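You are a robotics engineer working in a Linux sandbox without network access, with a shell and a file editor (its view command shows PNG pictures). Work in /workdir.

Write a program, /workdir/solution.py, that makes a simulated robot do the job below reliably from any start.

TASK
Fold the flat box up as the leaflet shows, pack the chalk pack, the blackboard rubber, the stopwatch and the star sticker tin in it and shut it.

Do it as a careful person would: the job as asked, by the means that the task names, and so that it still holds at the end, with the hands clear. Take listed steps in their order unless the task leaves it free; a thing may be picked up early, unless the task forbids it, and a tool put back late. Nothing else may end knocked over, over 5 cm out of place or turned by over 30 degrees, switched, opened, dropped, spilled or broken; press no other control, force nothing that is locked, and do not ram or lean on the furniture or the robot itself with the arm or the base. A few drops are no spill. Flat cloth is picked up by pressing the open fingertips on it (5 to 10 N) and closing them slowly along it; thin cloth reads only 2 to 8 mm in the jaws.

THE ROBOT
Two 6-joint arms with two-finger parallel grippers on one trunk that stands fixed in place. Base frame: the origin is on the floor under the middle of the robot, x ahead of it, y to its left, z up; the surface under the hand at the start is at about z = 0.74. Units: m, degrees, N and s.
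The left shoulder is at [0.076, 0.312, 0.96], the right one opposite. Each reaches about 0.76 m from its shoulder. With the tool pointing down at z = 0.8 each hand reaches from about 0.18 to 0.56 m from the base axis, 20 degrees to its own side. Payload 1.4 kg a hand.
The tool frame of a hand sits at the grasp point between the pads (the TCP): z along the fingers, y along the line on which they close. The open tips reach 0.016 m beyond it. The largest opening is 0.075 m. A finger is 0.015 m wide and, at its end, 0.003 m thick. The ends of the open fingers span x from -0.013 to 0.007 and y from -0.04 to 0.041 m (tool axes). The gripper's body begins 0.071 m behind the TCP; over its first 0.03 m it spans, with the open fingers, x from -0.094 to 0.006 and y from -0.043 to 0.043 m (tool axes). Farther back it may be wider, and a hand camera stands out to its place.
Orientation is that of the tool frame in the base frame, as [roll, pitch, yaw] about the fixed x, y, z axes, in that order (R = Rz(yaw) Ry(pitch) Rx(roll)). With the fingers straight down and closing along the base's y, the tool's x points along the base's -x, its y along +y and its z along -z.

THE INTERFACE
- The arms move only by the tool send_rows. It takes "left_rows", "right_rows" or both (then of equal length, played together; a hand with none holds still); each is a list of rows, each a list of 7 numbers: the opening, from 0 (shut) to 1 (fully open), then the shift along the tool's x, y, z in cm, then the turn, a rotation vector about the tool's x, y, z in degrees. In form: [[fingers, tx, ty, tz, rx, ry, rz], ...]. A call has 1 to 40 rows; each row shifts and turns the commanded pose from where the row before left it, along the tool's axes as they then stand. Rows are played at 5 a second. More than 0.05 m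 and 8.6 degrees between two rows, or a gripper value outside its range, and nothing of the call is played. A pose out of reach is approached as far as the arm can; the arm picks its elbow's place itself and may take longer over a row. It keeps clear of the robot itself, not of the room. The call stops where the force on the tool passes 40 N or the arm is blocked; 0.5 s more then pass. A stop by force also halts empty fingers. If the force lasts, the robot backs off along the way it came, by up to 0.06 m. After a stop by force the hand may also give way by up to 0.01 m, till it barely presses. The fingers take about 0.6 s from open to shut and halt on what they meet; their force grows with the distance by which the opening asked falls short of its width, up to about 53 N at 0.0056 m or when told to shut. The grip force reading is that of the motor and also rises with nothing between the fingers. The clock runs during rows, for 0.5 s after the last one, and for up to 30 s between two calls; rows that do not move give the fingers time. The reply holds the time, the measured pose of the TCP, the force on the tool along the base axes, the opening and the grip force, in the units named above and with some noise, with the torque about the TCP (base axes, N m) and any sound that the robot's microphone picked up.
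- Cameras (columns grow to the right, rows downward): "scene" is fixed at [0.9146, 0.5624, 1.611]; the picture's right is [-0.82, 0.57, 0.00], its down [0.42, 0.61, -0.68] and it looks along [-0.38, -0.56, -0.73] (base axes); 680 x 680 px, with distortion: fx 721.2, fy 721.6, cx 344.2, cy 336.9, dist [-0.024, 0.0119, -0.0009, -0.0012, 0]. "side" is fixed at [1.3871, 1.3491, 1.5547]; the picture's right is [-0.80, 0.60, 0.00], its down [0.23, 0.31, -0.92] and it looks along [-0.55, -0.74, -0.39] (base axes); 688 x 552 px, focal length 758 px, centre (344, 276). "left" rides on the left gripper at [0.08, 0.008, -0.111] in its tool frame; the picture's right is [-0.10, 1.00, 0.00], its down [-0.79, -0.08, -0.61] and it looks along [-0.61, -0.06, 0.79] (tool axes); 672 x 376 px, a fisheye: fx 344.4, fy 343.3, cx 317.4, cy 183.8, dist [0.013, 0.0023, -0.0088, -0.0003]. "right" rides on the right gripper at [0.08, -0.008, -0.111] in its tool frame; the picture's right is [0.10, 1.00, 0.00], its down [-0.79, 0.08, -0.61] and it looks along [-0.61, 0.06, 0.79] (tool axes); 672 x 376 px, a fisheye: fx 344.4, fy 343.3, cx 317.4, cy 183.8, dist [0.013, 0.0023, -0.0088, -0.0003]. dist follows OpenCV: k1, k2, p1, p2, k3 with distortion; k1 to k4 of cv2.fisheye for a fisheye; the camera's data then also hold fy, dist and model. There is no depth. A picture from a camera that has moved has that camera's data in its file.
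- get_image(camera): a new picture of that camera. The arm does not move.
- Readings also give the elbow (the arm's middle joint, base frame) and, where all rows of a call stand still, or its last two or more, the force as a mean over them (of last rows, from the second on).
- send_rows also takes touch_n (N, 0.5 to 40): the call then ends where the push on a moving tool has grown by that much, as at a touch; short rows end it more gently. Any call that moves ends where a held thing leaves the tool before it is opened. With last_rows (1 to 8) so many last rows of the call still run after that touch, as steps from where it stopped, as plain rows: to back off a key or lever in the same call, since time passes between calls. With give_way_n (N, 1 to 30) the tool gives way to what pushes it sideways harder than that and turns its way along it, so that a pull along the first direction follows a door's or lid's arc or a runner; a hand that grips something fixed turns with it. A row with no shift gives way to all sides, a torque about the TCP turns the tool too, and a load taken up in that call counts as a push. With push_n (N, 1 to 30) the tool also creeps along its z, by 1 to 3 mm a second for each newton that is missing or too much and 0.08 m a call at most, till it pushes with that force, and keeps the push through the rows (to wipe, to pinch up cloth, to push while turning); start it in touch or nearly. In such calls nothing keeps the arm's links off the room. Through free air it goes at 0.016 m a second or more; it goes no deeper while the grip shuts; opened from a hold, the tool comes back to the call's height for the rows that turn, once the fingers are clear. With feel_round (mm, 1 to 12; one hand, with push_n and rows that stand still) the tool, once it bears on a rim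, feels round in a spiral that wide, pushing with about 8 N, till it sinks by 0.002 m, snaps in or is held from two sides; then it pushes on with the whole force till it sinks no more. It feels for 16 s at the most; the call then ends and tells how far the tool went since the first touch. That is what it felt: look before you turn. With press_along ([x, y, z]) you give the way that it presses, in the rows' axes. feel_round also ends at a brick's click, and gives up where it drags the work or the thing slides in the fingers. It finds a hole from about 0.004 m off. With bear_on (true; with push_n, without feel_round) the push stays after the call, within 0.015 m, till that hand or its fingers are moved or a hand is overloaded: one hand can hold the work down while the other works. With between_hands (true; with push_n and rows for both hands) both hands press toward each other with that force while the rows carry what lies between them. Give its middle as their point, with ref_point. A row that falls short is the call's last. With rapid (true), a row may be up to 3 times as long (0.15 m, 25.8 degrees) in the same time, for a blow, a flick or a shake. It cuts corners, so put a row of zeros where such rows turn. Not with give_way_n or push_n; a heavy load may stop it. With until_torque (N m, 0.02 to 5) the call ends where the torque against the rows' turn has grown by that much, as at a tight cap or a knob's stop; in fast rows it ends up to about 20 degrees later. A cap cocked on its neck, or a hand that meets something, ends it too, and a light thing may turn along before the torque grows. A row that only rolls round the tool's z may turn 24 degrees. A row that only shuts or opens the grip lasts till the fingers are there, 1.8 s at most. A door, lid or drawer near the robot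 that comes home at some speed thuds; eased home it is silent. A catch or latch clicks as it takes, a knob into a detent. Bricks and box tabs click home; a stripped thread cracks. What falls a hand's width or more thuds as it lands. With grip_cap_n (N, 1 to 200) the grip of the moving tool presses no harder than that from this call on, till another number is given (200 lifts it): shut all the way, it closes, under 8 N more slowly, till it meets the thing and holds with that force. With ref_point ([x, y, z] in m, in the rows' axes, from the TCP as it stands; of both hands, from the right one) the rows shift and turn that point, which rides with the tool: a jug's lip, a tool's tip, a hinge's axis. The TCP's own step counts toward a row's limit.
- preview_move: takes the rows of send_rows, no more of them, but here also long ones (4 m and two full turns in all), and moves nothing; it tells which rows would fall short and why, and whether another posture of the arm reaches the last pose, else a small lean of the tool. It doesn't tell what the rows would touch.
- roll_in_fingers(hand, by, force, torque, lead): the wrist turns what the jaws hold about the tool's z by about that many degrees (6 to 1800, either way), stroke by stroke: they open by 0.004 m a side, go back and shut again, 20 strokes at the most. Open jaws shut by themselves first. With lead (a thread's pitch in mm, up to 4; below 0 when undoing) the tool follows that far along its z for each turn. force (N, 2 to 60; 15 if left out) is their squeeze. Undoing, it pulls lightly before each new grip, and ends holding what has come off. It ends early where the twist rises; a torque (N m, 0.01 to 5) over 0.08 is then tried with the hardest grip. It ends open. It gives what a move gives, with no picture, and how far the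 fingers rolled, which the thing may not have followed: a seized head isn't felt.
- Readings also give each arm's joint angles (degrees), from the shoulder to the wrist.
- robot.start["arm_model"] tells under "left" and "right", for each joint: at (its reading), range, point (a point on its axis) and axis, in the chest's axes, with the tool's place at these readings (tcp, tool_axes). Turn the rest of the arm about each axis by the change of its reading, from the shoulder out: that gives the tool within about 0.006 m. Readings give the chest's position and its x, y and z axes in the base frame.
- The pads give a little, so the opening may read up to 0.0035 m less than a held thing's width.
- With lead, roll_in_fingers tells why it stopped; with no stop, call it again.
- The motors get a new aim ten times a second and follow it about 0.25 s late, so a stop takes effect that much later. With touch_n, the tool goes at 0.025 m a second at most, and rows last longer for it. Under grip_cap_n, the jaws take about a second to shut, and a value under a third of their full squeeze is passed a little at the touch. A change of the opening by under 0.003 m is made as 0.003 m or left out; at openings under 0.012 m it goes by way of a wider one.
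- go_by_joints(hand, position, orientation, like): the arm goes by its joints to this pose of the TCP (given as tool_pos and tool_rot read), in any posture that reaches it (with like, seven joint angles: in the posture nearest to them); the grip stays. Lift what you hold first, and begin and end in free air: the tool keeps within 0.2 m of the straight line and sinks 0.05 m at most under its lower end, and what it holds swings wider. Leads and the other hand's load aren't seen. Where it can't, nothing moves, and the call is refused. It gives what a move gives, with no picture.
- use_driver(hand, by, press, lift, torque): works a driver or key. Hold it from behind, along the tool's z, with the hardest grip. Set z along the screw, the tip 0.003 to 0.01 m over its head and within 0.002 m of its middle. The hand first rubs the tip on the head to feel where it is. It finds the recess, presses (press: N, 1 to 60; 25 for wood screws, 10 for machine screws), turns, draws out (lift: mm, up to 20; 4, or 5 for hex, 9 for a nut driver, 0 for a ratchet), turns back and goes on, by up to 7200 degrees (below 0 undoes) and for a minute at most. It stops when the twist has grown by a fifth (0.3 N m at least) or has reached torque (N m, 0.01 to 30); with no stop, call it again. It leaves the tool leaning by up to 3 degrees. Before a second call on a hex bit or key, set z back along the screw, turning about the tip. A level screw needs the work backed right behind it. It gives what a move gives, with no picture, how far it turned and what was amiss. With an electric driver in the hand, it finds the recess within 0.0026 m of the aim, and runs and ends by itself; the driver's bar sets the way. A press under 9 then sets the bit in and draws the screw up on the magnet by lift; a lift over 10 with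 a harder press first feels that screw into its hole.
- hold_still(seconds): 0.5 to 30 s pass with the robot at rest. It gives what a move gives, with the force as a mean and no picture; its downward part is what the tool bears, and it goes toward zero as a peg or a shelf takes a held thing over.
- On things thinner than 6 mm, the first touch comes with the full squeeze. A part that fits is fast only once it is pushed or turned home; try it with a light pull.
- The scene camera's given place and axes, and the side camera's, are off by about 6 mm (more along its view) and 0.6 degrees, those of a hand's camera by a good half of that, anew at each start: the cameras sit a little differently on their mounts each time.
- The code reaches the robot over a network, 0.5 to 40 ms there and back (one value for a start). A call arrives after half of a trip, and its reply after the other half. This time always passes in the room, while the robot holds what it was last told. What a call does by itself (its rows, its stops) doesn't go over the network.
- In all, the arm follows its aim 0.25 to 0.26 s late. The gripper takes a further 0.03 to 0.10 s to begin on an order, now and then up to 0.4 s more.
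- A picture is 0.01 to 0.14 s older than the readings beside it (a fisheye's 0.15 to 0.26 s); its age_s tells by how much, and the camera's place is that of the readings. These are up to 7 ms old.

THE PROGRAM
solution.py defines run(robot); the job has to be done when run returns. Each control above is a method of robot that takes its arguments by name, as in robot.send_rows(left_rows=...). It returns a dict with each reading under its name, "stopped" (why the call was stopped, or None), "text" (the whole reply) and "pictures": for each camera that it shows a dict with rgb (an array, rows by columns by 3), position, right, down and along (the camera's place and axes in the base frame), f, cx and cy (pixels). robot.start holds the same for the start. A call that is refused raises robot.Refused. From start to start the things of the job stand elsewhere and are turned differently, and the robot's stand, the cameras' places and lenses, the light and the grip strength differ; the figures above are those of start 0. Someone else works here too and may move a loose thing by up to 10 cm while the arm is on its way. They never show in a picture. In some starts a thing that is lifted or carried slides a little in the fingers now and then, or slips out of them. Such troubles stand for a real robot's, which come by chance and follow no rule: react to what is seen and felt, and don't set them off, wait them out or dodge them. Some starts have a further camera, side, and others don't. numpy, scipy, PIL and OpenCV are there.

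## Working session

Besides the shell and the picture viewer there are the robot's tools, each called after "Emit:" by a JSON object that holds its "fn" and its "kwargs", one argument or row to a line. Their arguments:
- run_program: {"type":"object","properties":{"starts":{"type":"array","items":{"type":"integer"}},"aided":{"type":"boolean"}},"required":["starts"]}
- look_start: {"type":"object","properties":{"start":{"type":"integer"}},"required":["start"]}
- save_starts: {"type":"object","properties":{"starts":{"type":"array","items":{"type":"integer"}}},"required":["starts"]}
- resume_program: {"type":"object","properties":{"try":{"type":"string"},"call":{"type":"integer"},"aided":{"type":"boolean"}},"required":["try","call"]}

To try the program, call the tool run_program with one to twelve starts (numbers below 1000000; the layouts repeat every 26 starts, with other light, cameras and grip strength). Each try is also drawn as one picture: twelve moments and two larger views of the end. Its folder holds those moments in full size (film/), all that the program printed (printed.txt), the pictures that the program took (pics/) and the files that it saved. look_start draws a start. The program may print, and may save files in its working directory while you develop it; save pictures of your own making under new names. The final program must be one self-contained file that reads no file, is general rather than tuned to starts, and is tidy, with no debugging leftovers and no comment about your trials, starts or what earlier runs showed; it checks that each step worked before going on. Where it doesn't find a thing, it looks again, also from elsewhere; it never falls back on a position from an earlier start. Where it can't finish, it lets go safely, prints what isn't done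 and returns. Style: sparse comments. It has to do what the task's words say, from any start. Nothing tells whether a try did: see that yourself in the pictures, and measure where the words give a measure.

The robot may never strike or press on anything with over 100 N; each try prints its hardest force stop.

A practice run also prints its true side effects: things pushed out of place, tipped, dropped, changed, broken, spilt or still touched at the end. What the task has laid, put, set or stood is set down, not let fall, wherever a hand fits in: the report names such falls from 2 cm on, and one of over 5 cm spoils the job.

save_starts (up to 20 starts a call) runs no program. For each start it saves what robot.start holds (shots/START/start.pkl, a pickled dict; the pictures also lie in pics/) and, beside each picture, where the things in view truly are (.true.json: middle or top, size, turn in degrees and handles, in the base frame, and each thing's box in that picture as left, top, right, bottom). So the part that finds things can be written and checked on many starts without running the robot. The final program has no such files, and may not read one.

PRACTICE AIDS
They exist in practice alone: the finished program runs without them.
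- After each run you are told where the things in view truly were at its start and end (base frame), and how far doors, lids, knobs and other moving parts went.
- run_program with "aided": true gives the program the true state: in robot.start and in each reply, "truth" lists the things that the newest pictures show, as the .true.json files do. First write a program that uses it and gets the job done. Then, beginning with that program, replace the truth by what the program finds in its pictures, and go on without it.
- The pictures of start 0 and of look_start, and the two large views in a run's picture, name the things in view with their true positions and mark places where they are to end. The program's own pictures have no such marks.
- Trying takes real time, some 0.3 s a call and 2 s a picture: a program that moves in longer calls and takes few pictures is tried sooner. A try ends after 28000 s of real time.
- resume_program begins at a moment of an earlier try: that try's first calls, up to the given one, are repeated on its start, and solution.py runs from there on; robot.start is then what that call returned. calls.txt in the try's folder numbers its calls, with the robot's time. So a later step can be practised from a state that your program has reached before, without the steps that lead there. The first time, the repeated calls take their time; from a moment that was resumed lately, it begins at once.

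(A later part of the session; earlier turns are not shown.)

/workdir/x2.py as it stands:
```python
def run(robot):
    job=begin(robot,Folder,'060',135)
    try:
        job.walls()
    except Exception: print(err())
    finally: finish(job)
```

```bash
cd /workdir && ls && wc -l core.py plan.py sight.py job.py fold.py dev2.py x2.py steps.py && cat mk.sh && cat core.py
```

```text
a1.py
a2.py
a3.py
cal0.py
cal14.pkl
cal14b.pkl
core.py
dev.py
dev2.py
devbot.py
e1.py
e10.py
e11.py
e12.py
e13.py
e2.py
e3.py
e4.py
e5.py
e6.py
e7.py
e8.py
e9.py
fit0.py
fit1.py
fit14.pkl
fitcol.py
fitcol2.py
fitcol3.py
fold.py
job.py
kin0.py
lay.py
lg.py
lib0.py
lib1.py
mk.sh
mock.py
mock2.py
mos.py
old_core.py
old_plan.py
pics
plan.py
runs
scan1.py
scan2.py
scan3.py
scan4.py
scan5.py
scan6.py
sheet.py
shots
show.py
sight.py
solution.py
st1.py
start0
steps.py
t1.py
t2.py
t3.py
tl.py
v
vt.py
x1.py
x2.py
x3.py
   297 core.py
   212 plan.py
   480 sight.py
   243 job.py
   424 fold.py
   102 dev2.py
     6 x2.py
   530 steps.py
  2294 total
#!/bin/bash
cd /workdir; cat core.py plan.py sight.py job.py fold.py $(ls lid.py pack.py 2>/dev/null) dev2.py $1.py > solution.py
import copy
import heapq
import re
from contextlib import suppress
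from itertools import product

import numpy as np
import cv2
from scipy import ndimage
from scipy.optimize import least_squares
from scipy.spatial.transform import Rotation

X, Y, Z = np.eye(3)
MM = 0.001


def turn(axis, degrees):
    return spin(np.asarray(axis, float) * np.radians(degrees))


def spin(v):
    return cv2.Rodrigues(np.asarray(v, float))[0]


def unspin(R):
    return Rotation.from_matrix(R).as_rotvec()


def unit(v):
    return v / np.linalg.norm(v, axis=-1, keepdims=True)


def heading(degrees):
    return np.array([np.cos(np.radians(degrees)), np.sin(np.radians(degrees)), 0])


def wrap(degrees, period=360):
    return (degrees + period / 2) % period - period / 2


def attitude(camera, lean=0, toward=0):
    """Fingers down, camera side at one azimuth, then the wrist leaning toward another."""
    upright = np.column_stack([heading(camera), heading(camera - 90), -Z])
    return turn(heading(toward + 90), lean) @ upright


# ---------------------------------------------------------------- arm model

LOW = np.radians([-148, -88, 2, -88, 2, -118])
HIGH = np.radians([173, 118, 175, 88, 178, 118])
UPPER, FORE, CRANK = 0.264, np.hypot(0.245, 0.06), np.arctan2(0.06, 0.245)
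WRIST = np.array([0.044, 0, 0.1663])
STIFFNESS = np.array([80, 80, 80, 20, 12, 12.0])
BACKLASH = np.radians([0.2, 0.7, 0.5, 0.3, 0.35, 0.35])
TIP = np.array([0, 0, 0.0145])
SPAN = 0.075


def forward(side, q):
    """TCP, tool axes, and a point on and the axis of each joint; side is 1 for the left arm."""
    q = np.moveaxis(q, -1, 0)[..., None]
    out = X * np.cos(q[0]) - side * Y * np.sin(q[0])
    across = Y * np.cos(q[0]) + side * X * np.sin(q[0])

    def link(pitch):
        return out * np.cos(pitch) - Z * np.sin(pitch)

    base = 0 * out + [0.06, 0.3 * side, 0.96]
    shoulder = base + 0.02 * out
    elbow = shoulder + UPPER * link(q[1] - np.pi / 2)
    knuckle = elbow + FORE * link(q[1] + q[2] - np.pi / 2 - CRANK)
    pitch = q[1] + q[2] + q[3] - np.pi / 2
    ahead, under = link(pitch), link(pitch + np.pi / 2)
    wrist = knuckle + 0.074 * ahead
    z = ahead * np.sin(q[4]) - side * across * np.cos(q[4])
    y = across * np.sin(q[4]) + side * ahead * np.cos(q[4])
    c, s = np.cos(q[5]), -side * np.sin(q[5])
    R = np.stack([c * under + s * y, c * y - s * under, z], -1)
    points = np.stack([base, shoulder, elbow, knuckle, wrist, wrist], -2)
    axes = np.stack([0 * out - side * Z, across, across, across, -side * under, -side * z], -2)
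    return wrist + R @ WRIST, R, points, axes


def inverse(side, p, R):
    """Joint angles and the margin in degrees to the nearest limit, for any stack of poses."""
    d = p - R @ WRIST - [0.06, 0.3 * side, 0.96]
    azimuth = np.arctan2(d[..., 1], d[..., 0])
    out = np.stack([np.cos(azimuth), np.sin(azimuth), 0 * azimuth], -1)
    across = np.stack([-out[..., 1], out[..., 0], 0 * azimuth], -1)
    x, z = R[..., 0], R[..., 2]
    pitch = np.arctan2(-z[..., 2], (z * out).sum(-1))
    r = np.hypot(d[..., 0], d[..., 1]) - 0.02 - 0.074 * np.cos(pitch)
    h = d[..., 2] + 0.074 * np.sin(pitch)
    cosine = (r * r + h * h - UPPER ** 2 - FORE ** 2) / (2 * UPPER * FORE)
    bend = np.arccos(np.clip(cosine, -1, 1))
    lift = np.arctan2(r, h) - np.arctan2(FORE * np.sin(bend), UPPER + FORE * np.cos(bend))
    under = -out * np.sin(pitch)[..., None] - Z * np.cos(pitch)[..., None]
    roll = np.arctan2((np.cross(z, under) * x).sum(-1), (under * x).sum(-1))
    q = np.stack([-side * azimuth, lift, bend + CRANK, pitch + np.pi / 2 - lift - bend - CRANK,
                  np.arccos(np.clip(-side * (z * across).sum(-1), -1, 1)), -side * roll], -1)
    margin = np.degrees(np.minimum(q - LOW, HIGH - q).min(-1))
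    stretch = np.where(cosine < 1, np.degrees(bend) - 20, -20 - 200 * (cosine - 1))
    return q, np.minimum(margin, stretch)


def push_torques(side, q, point, force):
    _, _, points, axes = forward(side, q)
    return (np.cross(point[..., None, :] - points, force[..., None, :]) * axes).sum(-1)


def weight_torques(side, q):
    p, R, points, axes = forward(side, q)
    centres = np.concatenate([(points[..., 1:5, :] + points[..., 2:, :]) / 2, (p + R @ [-0.04, 0, -0.09])[..., None, :]], -2)
    levers = (np.cross(centres[..., None, :, :] - points[..., None, :], -Z) * axes[..., None, :]).sum(-1)
    return np.triu(levers, -1) @ (9.81 * np.array([1.3, 1.0, 0.45, 0.4, 0.8]))


class GiveUp(Exception):
    pass


    """A step was cut short, or things were not as it took them to be."""


class Short(Again):
    """The robot would not go all the way."""


class Aim:
    """Where the tool's point `at` is to be, with the opening and the force to push with."""

    def __init__(self, p, R, width=0.0, force=(0, 0, 0), at=TIP):
        self.p, self.R, self.width = np.array(p, float), R, width
        self.force, self.at = np.array(force, float), np.array(at, float)

    @property
    def tcp(self):
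        return self.p - self.R @ self.at

    def but(self, by=(0, 0, 0), **changes):
        fields = dict(vars(self), **changes)
        return Aim(**dict(fields, p=fields['p'] + np.asarray(by)))

    def toward(self, goal, step, degrees):
        start = self.tcp + self.R @ goal.at
        w = unspin(self.R.T @ goal.R)
        n = int(np.ceil(max(np.linalg.norm(goal.p - start) / step, np.degrees(np.linalg.norm(w)) / degrees,
                            np.linalg.norm(goal.force - self.force) / 6, 0.5)))
        return [Aim(start + (goal.p - start) * t, self.R @ spin(w * t), self.width + (goal.width - self.width) * t,
                    self.force + (goal.force - self.force) * t, goal.at) for t in np.arange(1, n + 1) / n]


def camera_pose(picture):
    return np.array(picture['position']), np.column_stack([picture[k] for k in ('right', 'down', 'along')])


class Arm:
    def __init__(self, bot, name):
        self.bot, self.name = bot, name
        self.side = 1 if name == 'left' else -1
        self.busy = False
        self.errors = np.zeros(18)  # joint offsets, the camera's shift and turn, the joints' sag per N m
        self.adopt(self.width)
        picture = bot.reply.get('pictures', {}).get(name)
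        if picture:
            (p, R), (position, axes) = self.read_pose(), camera_pose(picture)
            self.mount = R.T @ (position - p), R.T @ axes

    def read(self, key):
        return np.array(self.bot.reply[f'{self.name}_{key}'])

    @property
    def width(self):
        return float(self.read('grip_width'))

    def read_pose(self):
        return self.read('tool_pos'), Rotation.from_euler('xyz', self.read('tool_rot'), degrees=True).as_matrix()

    def joints(self):
        return inverse(self.side, *self.read_pose())[0]

    def offsets(self, q):
        return self.errors[:6] + self.errors[12:] * weight_torques(self.side, q)

    def pose(self):
        q = self.joints()
        return forward(self.side, q + self.offsets(q))[:2]

    def joints_of(self, camera):
        R = camera[1] @ self.mount[1].T
        return inverse(self.side, camera[0] - R @ self.mount[0], R)[0]

    def mounted(self, errors):
        return self.mount[0] + errors[6:9], spin(errors[9:12]) @ self.mount[1]

    def camera(self, q, errors):
        p, R = forward(self.side, q + errors[:6] + errors[12:] * weight_torques(self.side, q))[:2]
        position, axes = self.mounted(errors)
        return p + R @ position, R @ axes

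    def tip(self, at=TIP):
        p, R = self.pose()
        return p + R @ at

    def adopt(self, width):
        """Take the measured pose as the commanded one, as the robot does after a stop."""
        self.q, self.slack, self.bias = self.joints(), np.zeros(6), np.zeros(6)
        self.command = self.read_pose()
        self.aim = Aim(self.tip(), self.pose()[1], width)

    def motor_joints(self, q):
        return q - self.offsets(q - self.errors[:6])

    def command_for(self, aim):
        true = inverse(self.side, aim.tcp, aim.R)[0]
        q = self.motor_joints(true)
        self.slack = np.clip(self.slack + (q - self.q) / np.radians(0.25), -1, 1)
        self.q, self.aim = q, aim
        torques = push_torques(self.side, true, aim.p, aim.force)
        return forward(self.side, q + self.slack * BACKLASH + self.bias + torques / STIFFNESS)[:2]

    def trace(self, aims, step, degrees):
        path = [self.aim]
        for aim in aims:
            path += path[-1].toward(aim, step, degrees)
        return path[1:]

    def move(self, *aims, **options):
        self.bot.move({self: aims}, **options)

    def follow(self, *aims, stride=2, most=8, **options):
        """Move in short calls, leaning against whatever holds the soft joints back, by up to `most` N."""
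        cap = most * np.array([0.5, 0.5, 0.4, 0.25, 0.18, 0.06]) / STIFFNESS
        for i in range(0, len(aims), stride):
            self.move(*aims[i:i + stride], **options)
            self.bias = np.clip(self.bias + 0.7 * (self.q - self.joints()), -cap, cap)

    def relax(self):
        self.bias = np.zeros(6)


class Bot:
    def __init__(self, robot):
        self.robot, self.reply = robot, robot.start
        self.left, self.right = Arm(self, 'left'), Arm(self, 'right')

    def call(self, control, **arguments):
        reply = getattr(self.robot, control)(**arguments)
        if 'left_tool_pos' in reply:
            self.reply = reply
        return reply

    def wait(self, seconds):
        while seconds >= 0.5:
            self.call('hold_still', seconds=float(min(seconds, 30)))
            seconds -= 30

    def rows(self, paths):
        """Per row, each arm's numbers and the state that they leave it in."""
        rows = []
        for i in range(max(map(len, paths.values()))):
            goals = {arm: arm.command_for(path[min(i, len(path) - 1)]) for arm, path in paths.items()}
            steps = {arm: (p - arm.command[0], unspin(arm.command[1].T @ R)) for arm, (p, R) in goals.items()}
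            n = int(np.ceil(max(max(np.linalg.norm(d) / 0.048, np.linalg.norm(w) / 0.145, 1) for d, w in steps.values())))
            for _ in range(n):
                rows.append({})
                for arm, (d, w) in steps.items():
                    p, R = arm.command
                    grip = float(np.clip(arm.aim.width / SPAN, 0, 1))
                    arm.command = p + d / n, R @ spin(w / n)
                    rows[-1][arm] = [grip, *(100 * R.T @ d / n).tolist(), *np.degrees(w / n).tolist()], dict(vars(arm))
        return rows

    def move(self, aims, step=0.02, degrees=6, **options):
        """Play the paths together, as far as they are in reach."""
        def named(rows):
            return {f'{arm.name}_rows': [row[arm][0] for row in rows] for arm in aims}

        played = {arm: (None, dict(vars(arm))) for arm in aims}
        rows = self.rows({arm: arm.trace(path, step, degrees) for arm, path in aims.items()})
        for i in range(0, len(rows), 40):
            part = rows[i:i + 40]
            text = self.call('preview_move', **named(part))['text']
            short = [int(n) for n in re.findall(r'fall short\D*(\d+)', text)]
            part = part[:max(min(short) - 1, 0)] if short else part
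            if part:
                played = part[-1]
                stopped = self.call('send_rows', **named(part), **options)['stopped']
                if stopped:
                    for arm in aims:
                        arm.adopt(played[arm][1]['aim'].width)
                    raise Again(stopped)
            if short:
                for arm in aims:
                    vars(arm).update(played[arm][1])
                raise Short(text)
```

```bash
cd /workdir && cat plan.py
```

```text
# ---------------------------------------------------------------- the box

TABLE = 0.74


def _panels():
    panels = {
        'base': (None, None, 0, (-101.5, 101.5, -86.5, 86.5)),
        'front': ('base', -Y, 86.5, (-101.5, 101.5, -135.6, -86.5)),
        'top': ('front', -Y, 135.6, (-98.5, 98.5, -142.4, -135.6)),
        'inner': ('top', -Y, 142.4, (-98.5, 98.5, -190.5, -142.4)),
        'back': ('base', Y, 86.5, (-101.5, 101.5, 86.5, 136.1)),
        'lid': ('back', Y, 136.1, (-97.5, 97.5, 136.1, 298.5)),
        'tuck': ('lid', Y, 298.5, (-92, 92, 298.5, 338.5)),
    }
    for s, side in ((-1, 'left'), (1, 'right')):
        def span(a, b):
            return tuple(sorted((s * a, s * b)))
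        panels[f'{side} side'] = ('base', s * X, 101.5, span(101.5, 150.8) + (-83.2, 83.2))
        panels[f'{side} front ear'] = (f'{side} side', -Y, 83.2, span(104.5, 150) + (-142, -83.2))
        panels[f'{side} back ear'] = (f'{side} side', Y, 83.2, span(104.5, 150) + (83.2, 138))
        panels[f'{side} wing'] = ('lid', s * X, 97.5, span(97.5, 137.8) + (150, 285))
    return panels


PANELS = _panels()  # parent, way out from the crease, the crease's distance, extent in the flat blank (mm)
MID = 1.4


class Box:
    """The blank's pose and its folds. Points are given in mm as they lie in the flat blank.

    The front wall's narrow top is taken to be folded as far as the inner wall.
    """

    def __init__(self, origin, yaw, angles=None):
        self.origin, self.yaw = np.array(origin, float), yaw
        self.angles = dict(angles or dict.fromkeys(PANELS, 0.0))
        self.R = turn(Z, yaw)
        self.frames = {'base': (self.R, self.origin)}

    def folded(self, angles):
        return Box(self.origin, self.yaw, {**self.angles, **angles})

    def resting_on(self, name):
        """The box tipped over so that this panel lies where it lay in the flat blank."""
        R, t = self.frame(name)
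        box = self.folded({})
        box.frames['base'] = self.R @ R.T @ self.R, self.origin + self.R @ R.T @ (self.origin - t)
        return box

    def frame(self, name):
        if name not in self.frames:
            parent, out, distance, _ = PANELS[name]
            R, t = self.frame(parent)
            crease = (out * distance + MID * Z) * MM
            fold = turn(np.cross(out, Z), self.angles['inner' if name == 'top' else name])
            self.frames[name] = R @ fold, t + R @ (crease - fold @ crease)
        return self.frames[name]

    def point(self, p, name='base'):
        R, t = self.frame(name)
        return t + np.asarray(p, float) @ R.T * MM

    def local(self, p, name='base'):
        R, t = self.frame(name)
        return (p - t) @ R / MM

    def aim(self, p, R, width=0, force=(0, 0, 0), name='base', at=TIP):
        axes = self.frame(name)[0]
        return Aim(self.point(p, name), axes @ R, width * MM, axes @ np.asarray(force, float), at)

    def distance(self, points, skip=()):
        nearest = np.full(points.shape[:-1], 1e3)
        for name, (_, _, _, (x0, x1, y0, y1)) in PANELS.items():
            if name not in skip and self.frame(name)[0][2, 2] < 0.99:
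                p = self.local(points, name)
                nearest = np.minimum(nearest, np.linalg.norm(p - np.clip(p, [x0, y0, 0], [x1, y1, 3]), axis=-1))
        return nearest * MM


# ---------------------------------------------------------------- room to move

FINGER_BALLS = np.array([[0, 2, 9, 5], [-14, 3, -3, 5], [0, 3, -5, 6], [-27, 5, -16, 7], [-6, 6, -20, 11], [-43, 8, -30, 10],
                         [-12, 12, -40, 14], [-38, 12, -46, 14], [-60, 11, -45, 12], [-76, 11, -58, 16],
                         [-90, 18, -59, 8], [-2, 19, -54, 9]]) * MM
HAND_BALLS = np.array([[-72, 22, -78, 25], [-72, -22, -78, 25], [-18, 22, -78, 25], [-18, -22, -78, 25], [-92, 31, -72, 10],
                       [-92, -31, -72, 10], [-44, 0, -120, 33], [88, 0, -121, 18], [40, 0, -117, 12], [-44, 0, -166, 37]]) * MM
LINK_BALLS = {3: np.array([[83, 7, 63, 44], [53, 2, 60, 45], [7, -3, 3, 57], [80, -18, 77, 25]]) * MM,
              2: np.array([[-7, -7, -5, 62], [42, -42, 42, 51], [140, -7, 22, 36], [224, 1, 11, 54]]) * MM,
              1: np.array([[83, -15, -6, 58]]) * MM}
RADII = np.concatenate([FINGER_BALLS, FINGER_BALLS, HAND_BALLS, *LINK_BALLS.values()])[:, 3]
FINGERS, BEHIND_FINGERS, HAND = slice(0, 24), slice(24, None), slice(0, 34)
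ABOVE_PADS = [*range(5, 12), *range(17, 34)]


def arm_balls(side, q, width):
    p, R, joints, axes = forward(side, q)
    finger = FINGER_BALLS[:, :3] + width[..., None, None] / 2 * Y
    hand = np.concatenate([finger, finger * [1, -1, 1], HAND_BALLS[:, :3] + 0 * p[..., None, :]], -2)
    balls, across = [p[..., None, :] + hand @ np.swapaxes(R, -1, -2)], axes[..., 1, :]
    for j, link in LINK_BALLS.items():
        along = unit(joints[..., j + 1, :] - joints[..., j, :])
        balls.append(joints[..., [j], :] + link[:, :3] @ np.stack([along, side * across, np.cross(along, across)], -2))
    return np.concatenate(balls, -2)


class Sweep:
    """An arm at many aims, as balls. The robot guards itself by the commanded pose, so that one is kept too."""

    def __init__(self, arm, aims):
        p, tcp, R, width, force = (np.array([getattr(aim, name) for aim in aims])
                                   for name in ('p', 'tcp', 'R', 'width', 'force'))
        q, margin = inverse(arm.side, tcp, R)
        commanded = arm.motor_joints(q) + push_torques(arm.side, q, p, force) / STIFFNESS
        self.balls, self.commanded = arm_balls(arm.side, q, width), arm_balls(arm.side, commanded, width)
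        x, y, z = np.moveaxis(self.commanded[:, :-3], -1, 0)
        beam = np.hypot(np.maximum(x - 0.164, 0), np.maximum(z - 0.852, 0))
        post = np.hypot(np.maximum(np.hypot(x - 0.063, np.abs(y) - 0.298) - 0.056, 0), np.maximum(z - 1.02, 0))
        body = (np.minimum(beam, post) - RADII[:-3]).min(-1) - 0.005
        table = (self.balls[..., 2] - RADII)[:, BEHIND_FINGERS].min(-1) - TABLE
        limits = np.degrees(np.minimum(commanded - LOW, HIGH - commanded).min(-1))
        joints = np.min([margin + 8, limits, 152 - np.degrees(commanded[:, 2])], 0) * 0.002
        self.room = np.min([body, table, joints], 0)

    def gap_to(self, other):
        ours = self.commanded.astype(np.float32)
        own_squares, gap = (ours ** 2).sum(-1)[..., None], np.inf
        for theirs in other.commanded.astype(np.float32):
            squares = own_squares + (theirs ** 2).sum(-1) - 2 * ours @ theirs.T
            gap = np.minimum(gap, ((np.sqrt(np.abs(squares)) - RADII.astype(np.float32)).min(-1) - RADII).min(-1))
        return gap

    def gap_from(self, obstacle, part=HAND, **options):
        return (obstacle.distance(self.balls[:, part], **options) - RADII[part]).min(-1)


class Grown:
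    def __init__(self, thing, by):
        self.thing, self.by = thing, by

    def distance(self, points):
        return self.thing.distance(points) - self.by


def joint_line(arm, start, goal):
    q0, q1 = (inverse(arm.side, aim.tcp, aim.R)[0] for aim in (start, goal))
    n = int(np.degrees(np.abs(q1 - q0) * [1.4, 1.4, 1.4, 1, 1, 1]).max() / 7) + 1
    p, R = forward(arm.side, q0 + (q1 - q0) * np.linspace(0, 1, n + 1)[:, None])[:2]
    return [Aim(*pose, goal.width, at=np.zeros(3)) for pose in zip(p, R)]


def parking(arm):
    base = np.array([0.06, 0.3 * arm.side, 0])
    turns = -arm.side * np.array([-25, 5, 35, 60])
    return [Aim(base + reach * heading(a) + 0.93 * Z, attitude(a + 180, 20, a + 180), arm.aim.width)
            for a, reach in zip(turns, (0.31, 0.31, 0.33, 0.38))]


def shortfall(room, tight_start, tight_end):
    """How far a path comes too near to things, allowing for ends that are meant to be near them."""
    need, ramp = np.full(len(room), 0.015), 0.003 * np.arange(len(room)) - 0.004
    if tight_start:
        need = np.minimum(need, room[0] + ramp)
    if tight_end:
        need = np.minimum(need, room[-1] + ramp[::-1])
    return max(0, (need - room).max())


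def travel(bot, goals, obstacles, berth):
    """Take one or both hands to their goals through free air; the other one steps aside if it has to."""
    arms = bot.left, bot.right
    stops = [[arm.aim, goals.get(arm, arm.aim)] + parking(arm) for arm in arms]
    for arm, own in zip(arms, stops):
        own += [aim.but(Z * (0.93 - aim.p[2])) for aim in own[:2] if aim.p[2] < 0.9]
        if arm.busy:
            del own[1:]
    still = [[Sweep(arm, [aim]) for aim in own] for arm, own in zip(arms, stops)]
    lines = {}

    def cost(k, a, b, other):
        if (k, a, b) not in lines:
            line = joint_line(arms[k], stops[k][a], stops[k][b])
            sweep = Sweep(arms[k], line)
            room = np.min([sweep.room + 0.015, sweep.balls[:, FINGERS, 2].min(-1) - TABLE - 0.02]
                          + [sweep.gap_from(thing) for thing in obstacles], 0)
            lines[k, a, b] = line, sweep, room
        line, sweep, room = lines[k, a, b]
        gap = sweep.gap_to(still[1 - k][other]) - berth
        begins = a == 0 and (other == 0 or other == 1 and arms[1 - k] not in goals)
        ends = b == 1 and (other == 1 or other == 0 and arms[1 - k] not in goals)
        return 4 + len(line) + 1e4 * max(shortfall(room, a < 2, b < 2), shortfall(gap, begins, ends))

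    queue, seen = [(0, (0, 0), [])], set()
    while queue:
        total, state, legs = heapq.heappop(queue)
        if all(at == 1 or arm not in goals for arm, at in zip(arms, state)):
            break
        if state not in seen:
            seen.add(state)
            for k in (0, 1):
                for b in range(1, len(stops[k])):
                    after = (b, state[1]) if k == 0 else (state[0], b)
                    if after not in seen:
                        heapq.heappush(queue, (total + cost(k, state[k], b, state[1 - k]), after, legs + [(k, state[k], b)]))
    if total > 220:
        raise Again('no free way for the arms')
    for k, a, b in legs:
        arms[k].move(*lines[k, a, b][0][1:], step=0.045, degrees=8)
        arms[k].aim = stops[k][b].but(force=np.zeros(3))
```

```bash
cd /workdir && cat job.py
```

```text
# ---------------------------------------------------------------- choosing moves

HOVER = 0.06 * Z


def natural(arm, p, lean=0, twist=0):
    """The camera and the lean toward the arm's own base."""
    inward = np.degrees(np.arctan2(0.3 * arm.side - p[1], 0.06 - p[0]))
    return attitude(inward + twist, lean, inward)


def lean_of(aim):
    return np.degrees(np.arccos(np.clip(-aim.R[2, 2], -1, 1)))


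def margins(arm, paths, obstacles=(), other=None):
    """The least room along each of some equally long paths."""
    sweep = Sweep(arm, [aim for path in paths for aim in path])
    room = np.min([sweep.room] + [sweep.gap_from(thing) for thing in obstacles], 0)
    if other:
        room = np.minimum(room, sweep.gap_to(other))
    return room.reshape(len(paths), -1).min(1)


def about(aim, p, axis, degrees):
    Q = turn(axis, degrees)
    return aim.but(p=p + Q @ (aim.p - p), R=Q @ aim.R)


def carried(aim, old, new):
    Q = turn(Z, new.yaw - old.yaw)
    return aim.but(p=new.origin + Q @ (aim.p - old.origin), R=Q @ aim.R)


def between(old, new, share):
    return Box(old.origin + (new.origin - old.origin) * share, old.yaw + wrap(new.yaw - old.yaw) * share, old.angles)


def slack(aim):
    return aim.but(force=np.zeros(3))


def backed(aim, distance, **changes):
    return slack(aim).but(-distance * aim.R[:, 2], **changes)


def widths(aim, *mm):
    return [aim.but(width=w * MM) for w in mm]


# ---------------------------------------------------------------- looking


class Station:
    """The robot with what it knows of the box, the table and the tray."""

    def __init__(self, robot):
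        self.bot = Bot(robot)
        self.arms = self.left, self.right = self.bot.left, self.bot.right
        self.box = Box([0.4, -0.1, TABLE], -120)
        self.scene = View(robot.start['pictures']['scene'])
        self.lenses = {arm: View(robot.start['pictures'][arm.name]) for arm in self.arms}
        self.table = self.tray = None
        self.doubts = {}
        self.chance = np.random.default_rng(0)

    def other(self, arm):
        return self.right if arm is self.left else self.left

    @property
    def around(self):
        return [thing for thing in (self.table, self.tray and Grown(self.tray, 0.012)) if thing]

    def go(self, goals, *more):
        obstacles = [self.box, *self.around, *more]
        try:
            travel(self.bot, goals, obstacles, 0)
        except Short as reason:
            self.note(reason)
            travel(self.bot, goals, obstacles, 0.03)

    def note(self, *what):
        pass

    def scene_view(self):
        view = View(self.bot.call('get_image', camera='scene')['pictures']['scene'])
        view.pose = self.scene.pose
        return view

    def hand_view(self, arm):
        self.bot.wait(0.5)
        view = View(self.bot.call('get_image', camera=arm.name)['pictures'][arm.name])
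        view.joints = arm.joints_of(view.pose)
        view.pose = arm.camera(view.joints, arm.errors)
        return view

    def in_sight(self, arm, aims, points):
        """How many of the points the hand's camera has in its picture, clear of the fingers, at each aim."""
        lens, counts = self.lenses[arm], []
        for aim in aims:
            pose = aim.tcp + aim.R @ arm.mount[0], aim.R @ arm.mount[1]
            u, v = (lens.project(points, pose) / lens.rgb.shape[1::-1]).T
            near = np.linalg.norm(points - pose[0], axis=1) < 0.45
            counts.append((near & (np.abs(u - 0.5) < 0.47) & (v > 0.03) & (v < 0.7)).sum())
        return np.array(counts)

    def viewpoints(self, arm, points):
        """Poses from which the hand's camera shows a good part of the points, the best first."""
        aims = []
        for _ in range(700):
            p = np.r_[points.mean(0)[:2] + self.chance.uniform(-0.22, 0.22, 2), TABLE + self.chance.uniform(0.08, 0.19)]
            aims.append(Aim(p, attitude(*self.chance.uniform(0, [360, 35, 360])), arm.aim.width))
        free = margins(arm, [[aim] for aim in aims], [Grown(thing, 0.025) for thing in [self.box, *self.around]]) > 0.012
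        aims = [aim for aim, ok in zip(aims, free) if ok]
        counts = self.in_sight(arm, aims, points)
        return [aims[i] for i in np.argsort(-counts) if counts[i] > 0.45 * counts.max()]

    def stand_aside(self, points, arms=None):
        """Park the arms where they hide least of the points from the scene camera."""
        eye, goals = self.scene.pose[0], {}
        for arm in arms or self.arms:
            places = parking(arm)[:3]
            balls = Sweep(arm, places).balls
            shadows = eye + (balls - eye) * ((eye[2] - TABLE) / (eye[2] - balls[..., 2:]))
            hidden = (np.linalg.norm(shadows[:, :, None] - points, axis=-1).min(1) < 0.07).mean(1)
            goals[arm] = places[np.argmin(hidden + [0.04, 0, 0.06])]
        self.go(goals)

    def edge_points(self, names=NAMES):
        R, t = panel_frames(self.box)
        return (np.einsum('nij,nj->ni', R[OWNER], SPOTS * MM) + t[OWNER])[belongs(names)]

    def find_blank(self):
        """Look for the flat blank with the scene camera, and with the hands' if that fails."""
        views = [self.scene]
        for attempt in range(5):
            if attempt:
                arm = self.arms[attempt % 2]
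                self.go({arm: parking(arm)[1 + attempt // 2].but(R=natural(arm, parking(arm)[1 + attempt // 2].p))})
                views.append(self.hand_view(arm))
            else:
                self.stand_aside(self.edge_points())
                views.append(self.scene_view())
            box = search(views[-1], Box([0.4, 0, TABLE], 0), 0.36, range(0, 360, 2))[1]
            pose = views[-1].pose
            good, views[-1].pose = Fix(views[-1], box).good, pose
            if good:
                self.box, self.tray = box, TRAY.at((0.5, 0.1, TABLE), 0).found(views, 0.55)[0]
                self.table = Table(views, box, self.tray)
                return views
        raise GiveUp('the flat box is nowhere to be seen')

    def tour(self, arm, count=9):
        """Picture the flat blank from postures that differ as much as they can."""
        aims = self.viewpoints(arm, self.edge_points())
        joints = np.array([inverse(arm.side, aim.tcp, aim.R)[0] for aim in aims]) * [2, 1.5, 1.5, 1, 1.3, 0.6]
        chosen = [0] if aims else []
        while len(chosen) < min(count, len(aims)):
            chosen.append(np.linalg.norm(joints[:, None] - joints[chosen], axis=-1).min(1).argmax())
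        fixes = []
        while chosen:
            nearest = min(chosen, key=lambda i: np.abs(inverse(arm.side, aims[i].tcp, aims[i].R)[0] - arm.q).max())
            chosen.remove(nearest)
            self.go({arm: aims[nearest].but(width=SPAN)})
            view = self.hand_view(arm)
            fixes.append((view.joints, Fix(view, self.box)))
        self.stand_aside(self.edge_points(), [arm])
        return fixes

    def survey(self):
        """Find the blank, and use it to learn where the hands and the cameras really are."""
        given = self.scene.pose
        for _ in range(3):
            self.scene.pose = given
            views = self.find_blank()
            fixes = {arm: self.tour(arm) for arm in self.arms}
            scene = self.scene_view()
            now = search(scene, self.box, 0.12, range(-20, 21, 2))[1]
            before = search(views[1], self.box, 0.04, range(-4, 5, 2))[1]
            if np.linalg.norm(now.origin - before.origin) > 0.007 or min(sum(f.good for _, f in own) for own in fixes.values()) < 5:
                continue
            self.box = calibrate(self.box, Fix(scene, now), fixes)
            for arm, own in fixes.items():
                arm.aim = Aim(arm.tip(), arm.pose()[1], SPAN)
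                for q, fix in own:
                    fix.view.pose = arm.camera(q, arm.errors)
                    views.append(fix.view)
            Q = turn(Z, self.box.yaw - now.yaw)
            scene.pose = self.box.origin + Q @ (given[0] - now.origin), Q @ given[1]
            resect(scene, self.box, SCENE_DOUBT, (8, 5, 3, 3))
            views[0].pose = views[1].pose = scene.pose
            self.scene, self.tray = scene, self.tray.found(views + [scene], 0.15)[0]
            self.table = Table(views + [scene], self.box, self.tray)
            return
        raise GiveUp('the cameras could not be squared with the flat box')

    def glance(self):
        return [self.scene_view()] + [self.hand_view(arm) for arm in self.arms
                                      if self.in_sight(arm, [arm.aim], self.edge_points())[0] > 20]

    def expect(self, folds):
        """Folds are about to change to some angle, give or take some degrees; the first one matters most."""
        self.box = self.box.folded({name: angle for name, (angle, _) in folds.items()})
        self.doubts = {name: doubt for name, (_, doubt) in folds.items() if doubt}

    def look(self):
        """Find the box and its doubtful folds anew, from elsewhere if need be."""
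        doubts, views = self.doubts, self.glance()
        for attempt in range(6):
            box, share, spread = track(views, self.box, doubts)
            if share < 0.6 and attempt:
                moved = search(views[0], self.box, 0.14 * attempt, range(-30 * attempt, 30 * attempt + 1, 2))[1]
                box, share, spread = max((box, share, spread), track(views, moved, doubts), key=lambda fit: fit[1])
            vague = [name for name in list(doubts)[:1] if spread[name] > max(3, doubts[name] / 8)]
            if share > 0.6 and spread['place'] < 2 and (not vague or attempt > 2):
                self.box, self.doubts = box, {}
                return
            if share > 0.6:
                self.box = Box(box.origin, box.yaw, self.box.angles)
            with suppress(Again):
                if attempt == 0:
                    self.stand_aside(self.edge_points())
                    views[0] = self.scene_view()
                else:
                    arm = self.arms[attempt % 2]
                    for aim in self.viewpoints(arm, self.edge_points(vague or NAMES))[:1]:
                        self.go({arm: aim})
                        views.append(self.hand_view(arm))
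        raise GiveUp('the box is out of sight')

    def approach(self, goals):
        """Go to where a step begins, and make sure that the box has stayed where it was."""
        self.go(goals)
        arm = max(goals, key=lambda arm: self.in_sight(arm, [arm.aim], self.edge_points())[0])
        edges = Edges(self.hand_view(arm), self.box).match(4)
        if edges.found.sum() < 0.55 * edges.seen.sum() + 4:
            before = self.box
            self.look()
            if np.abs(before.local(self.box.point((0, 100, 0))) - [0, 100, 0]).max() > 3 or abs(before.yaw - self.box.yaw) > 1.5:
                raise Again('the box has moved')
            self.go(goals)
```

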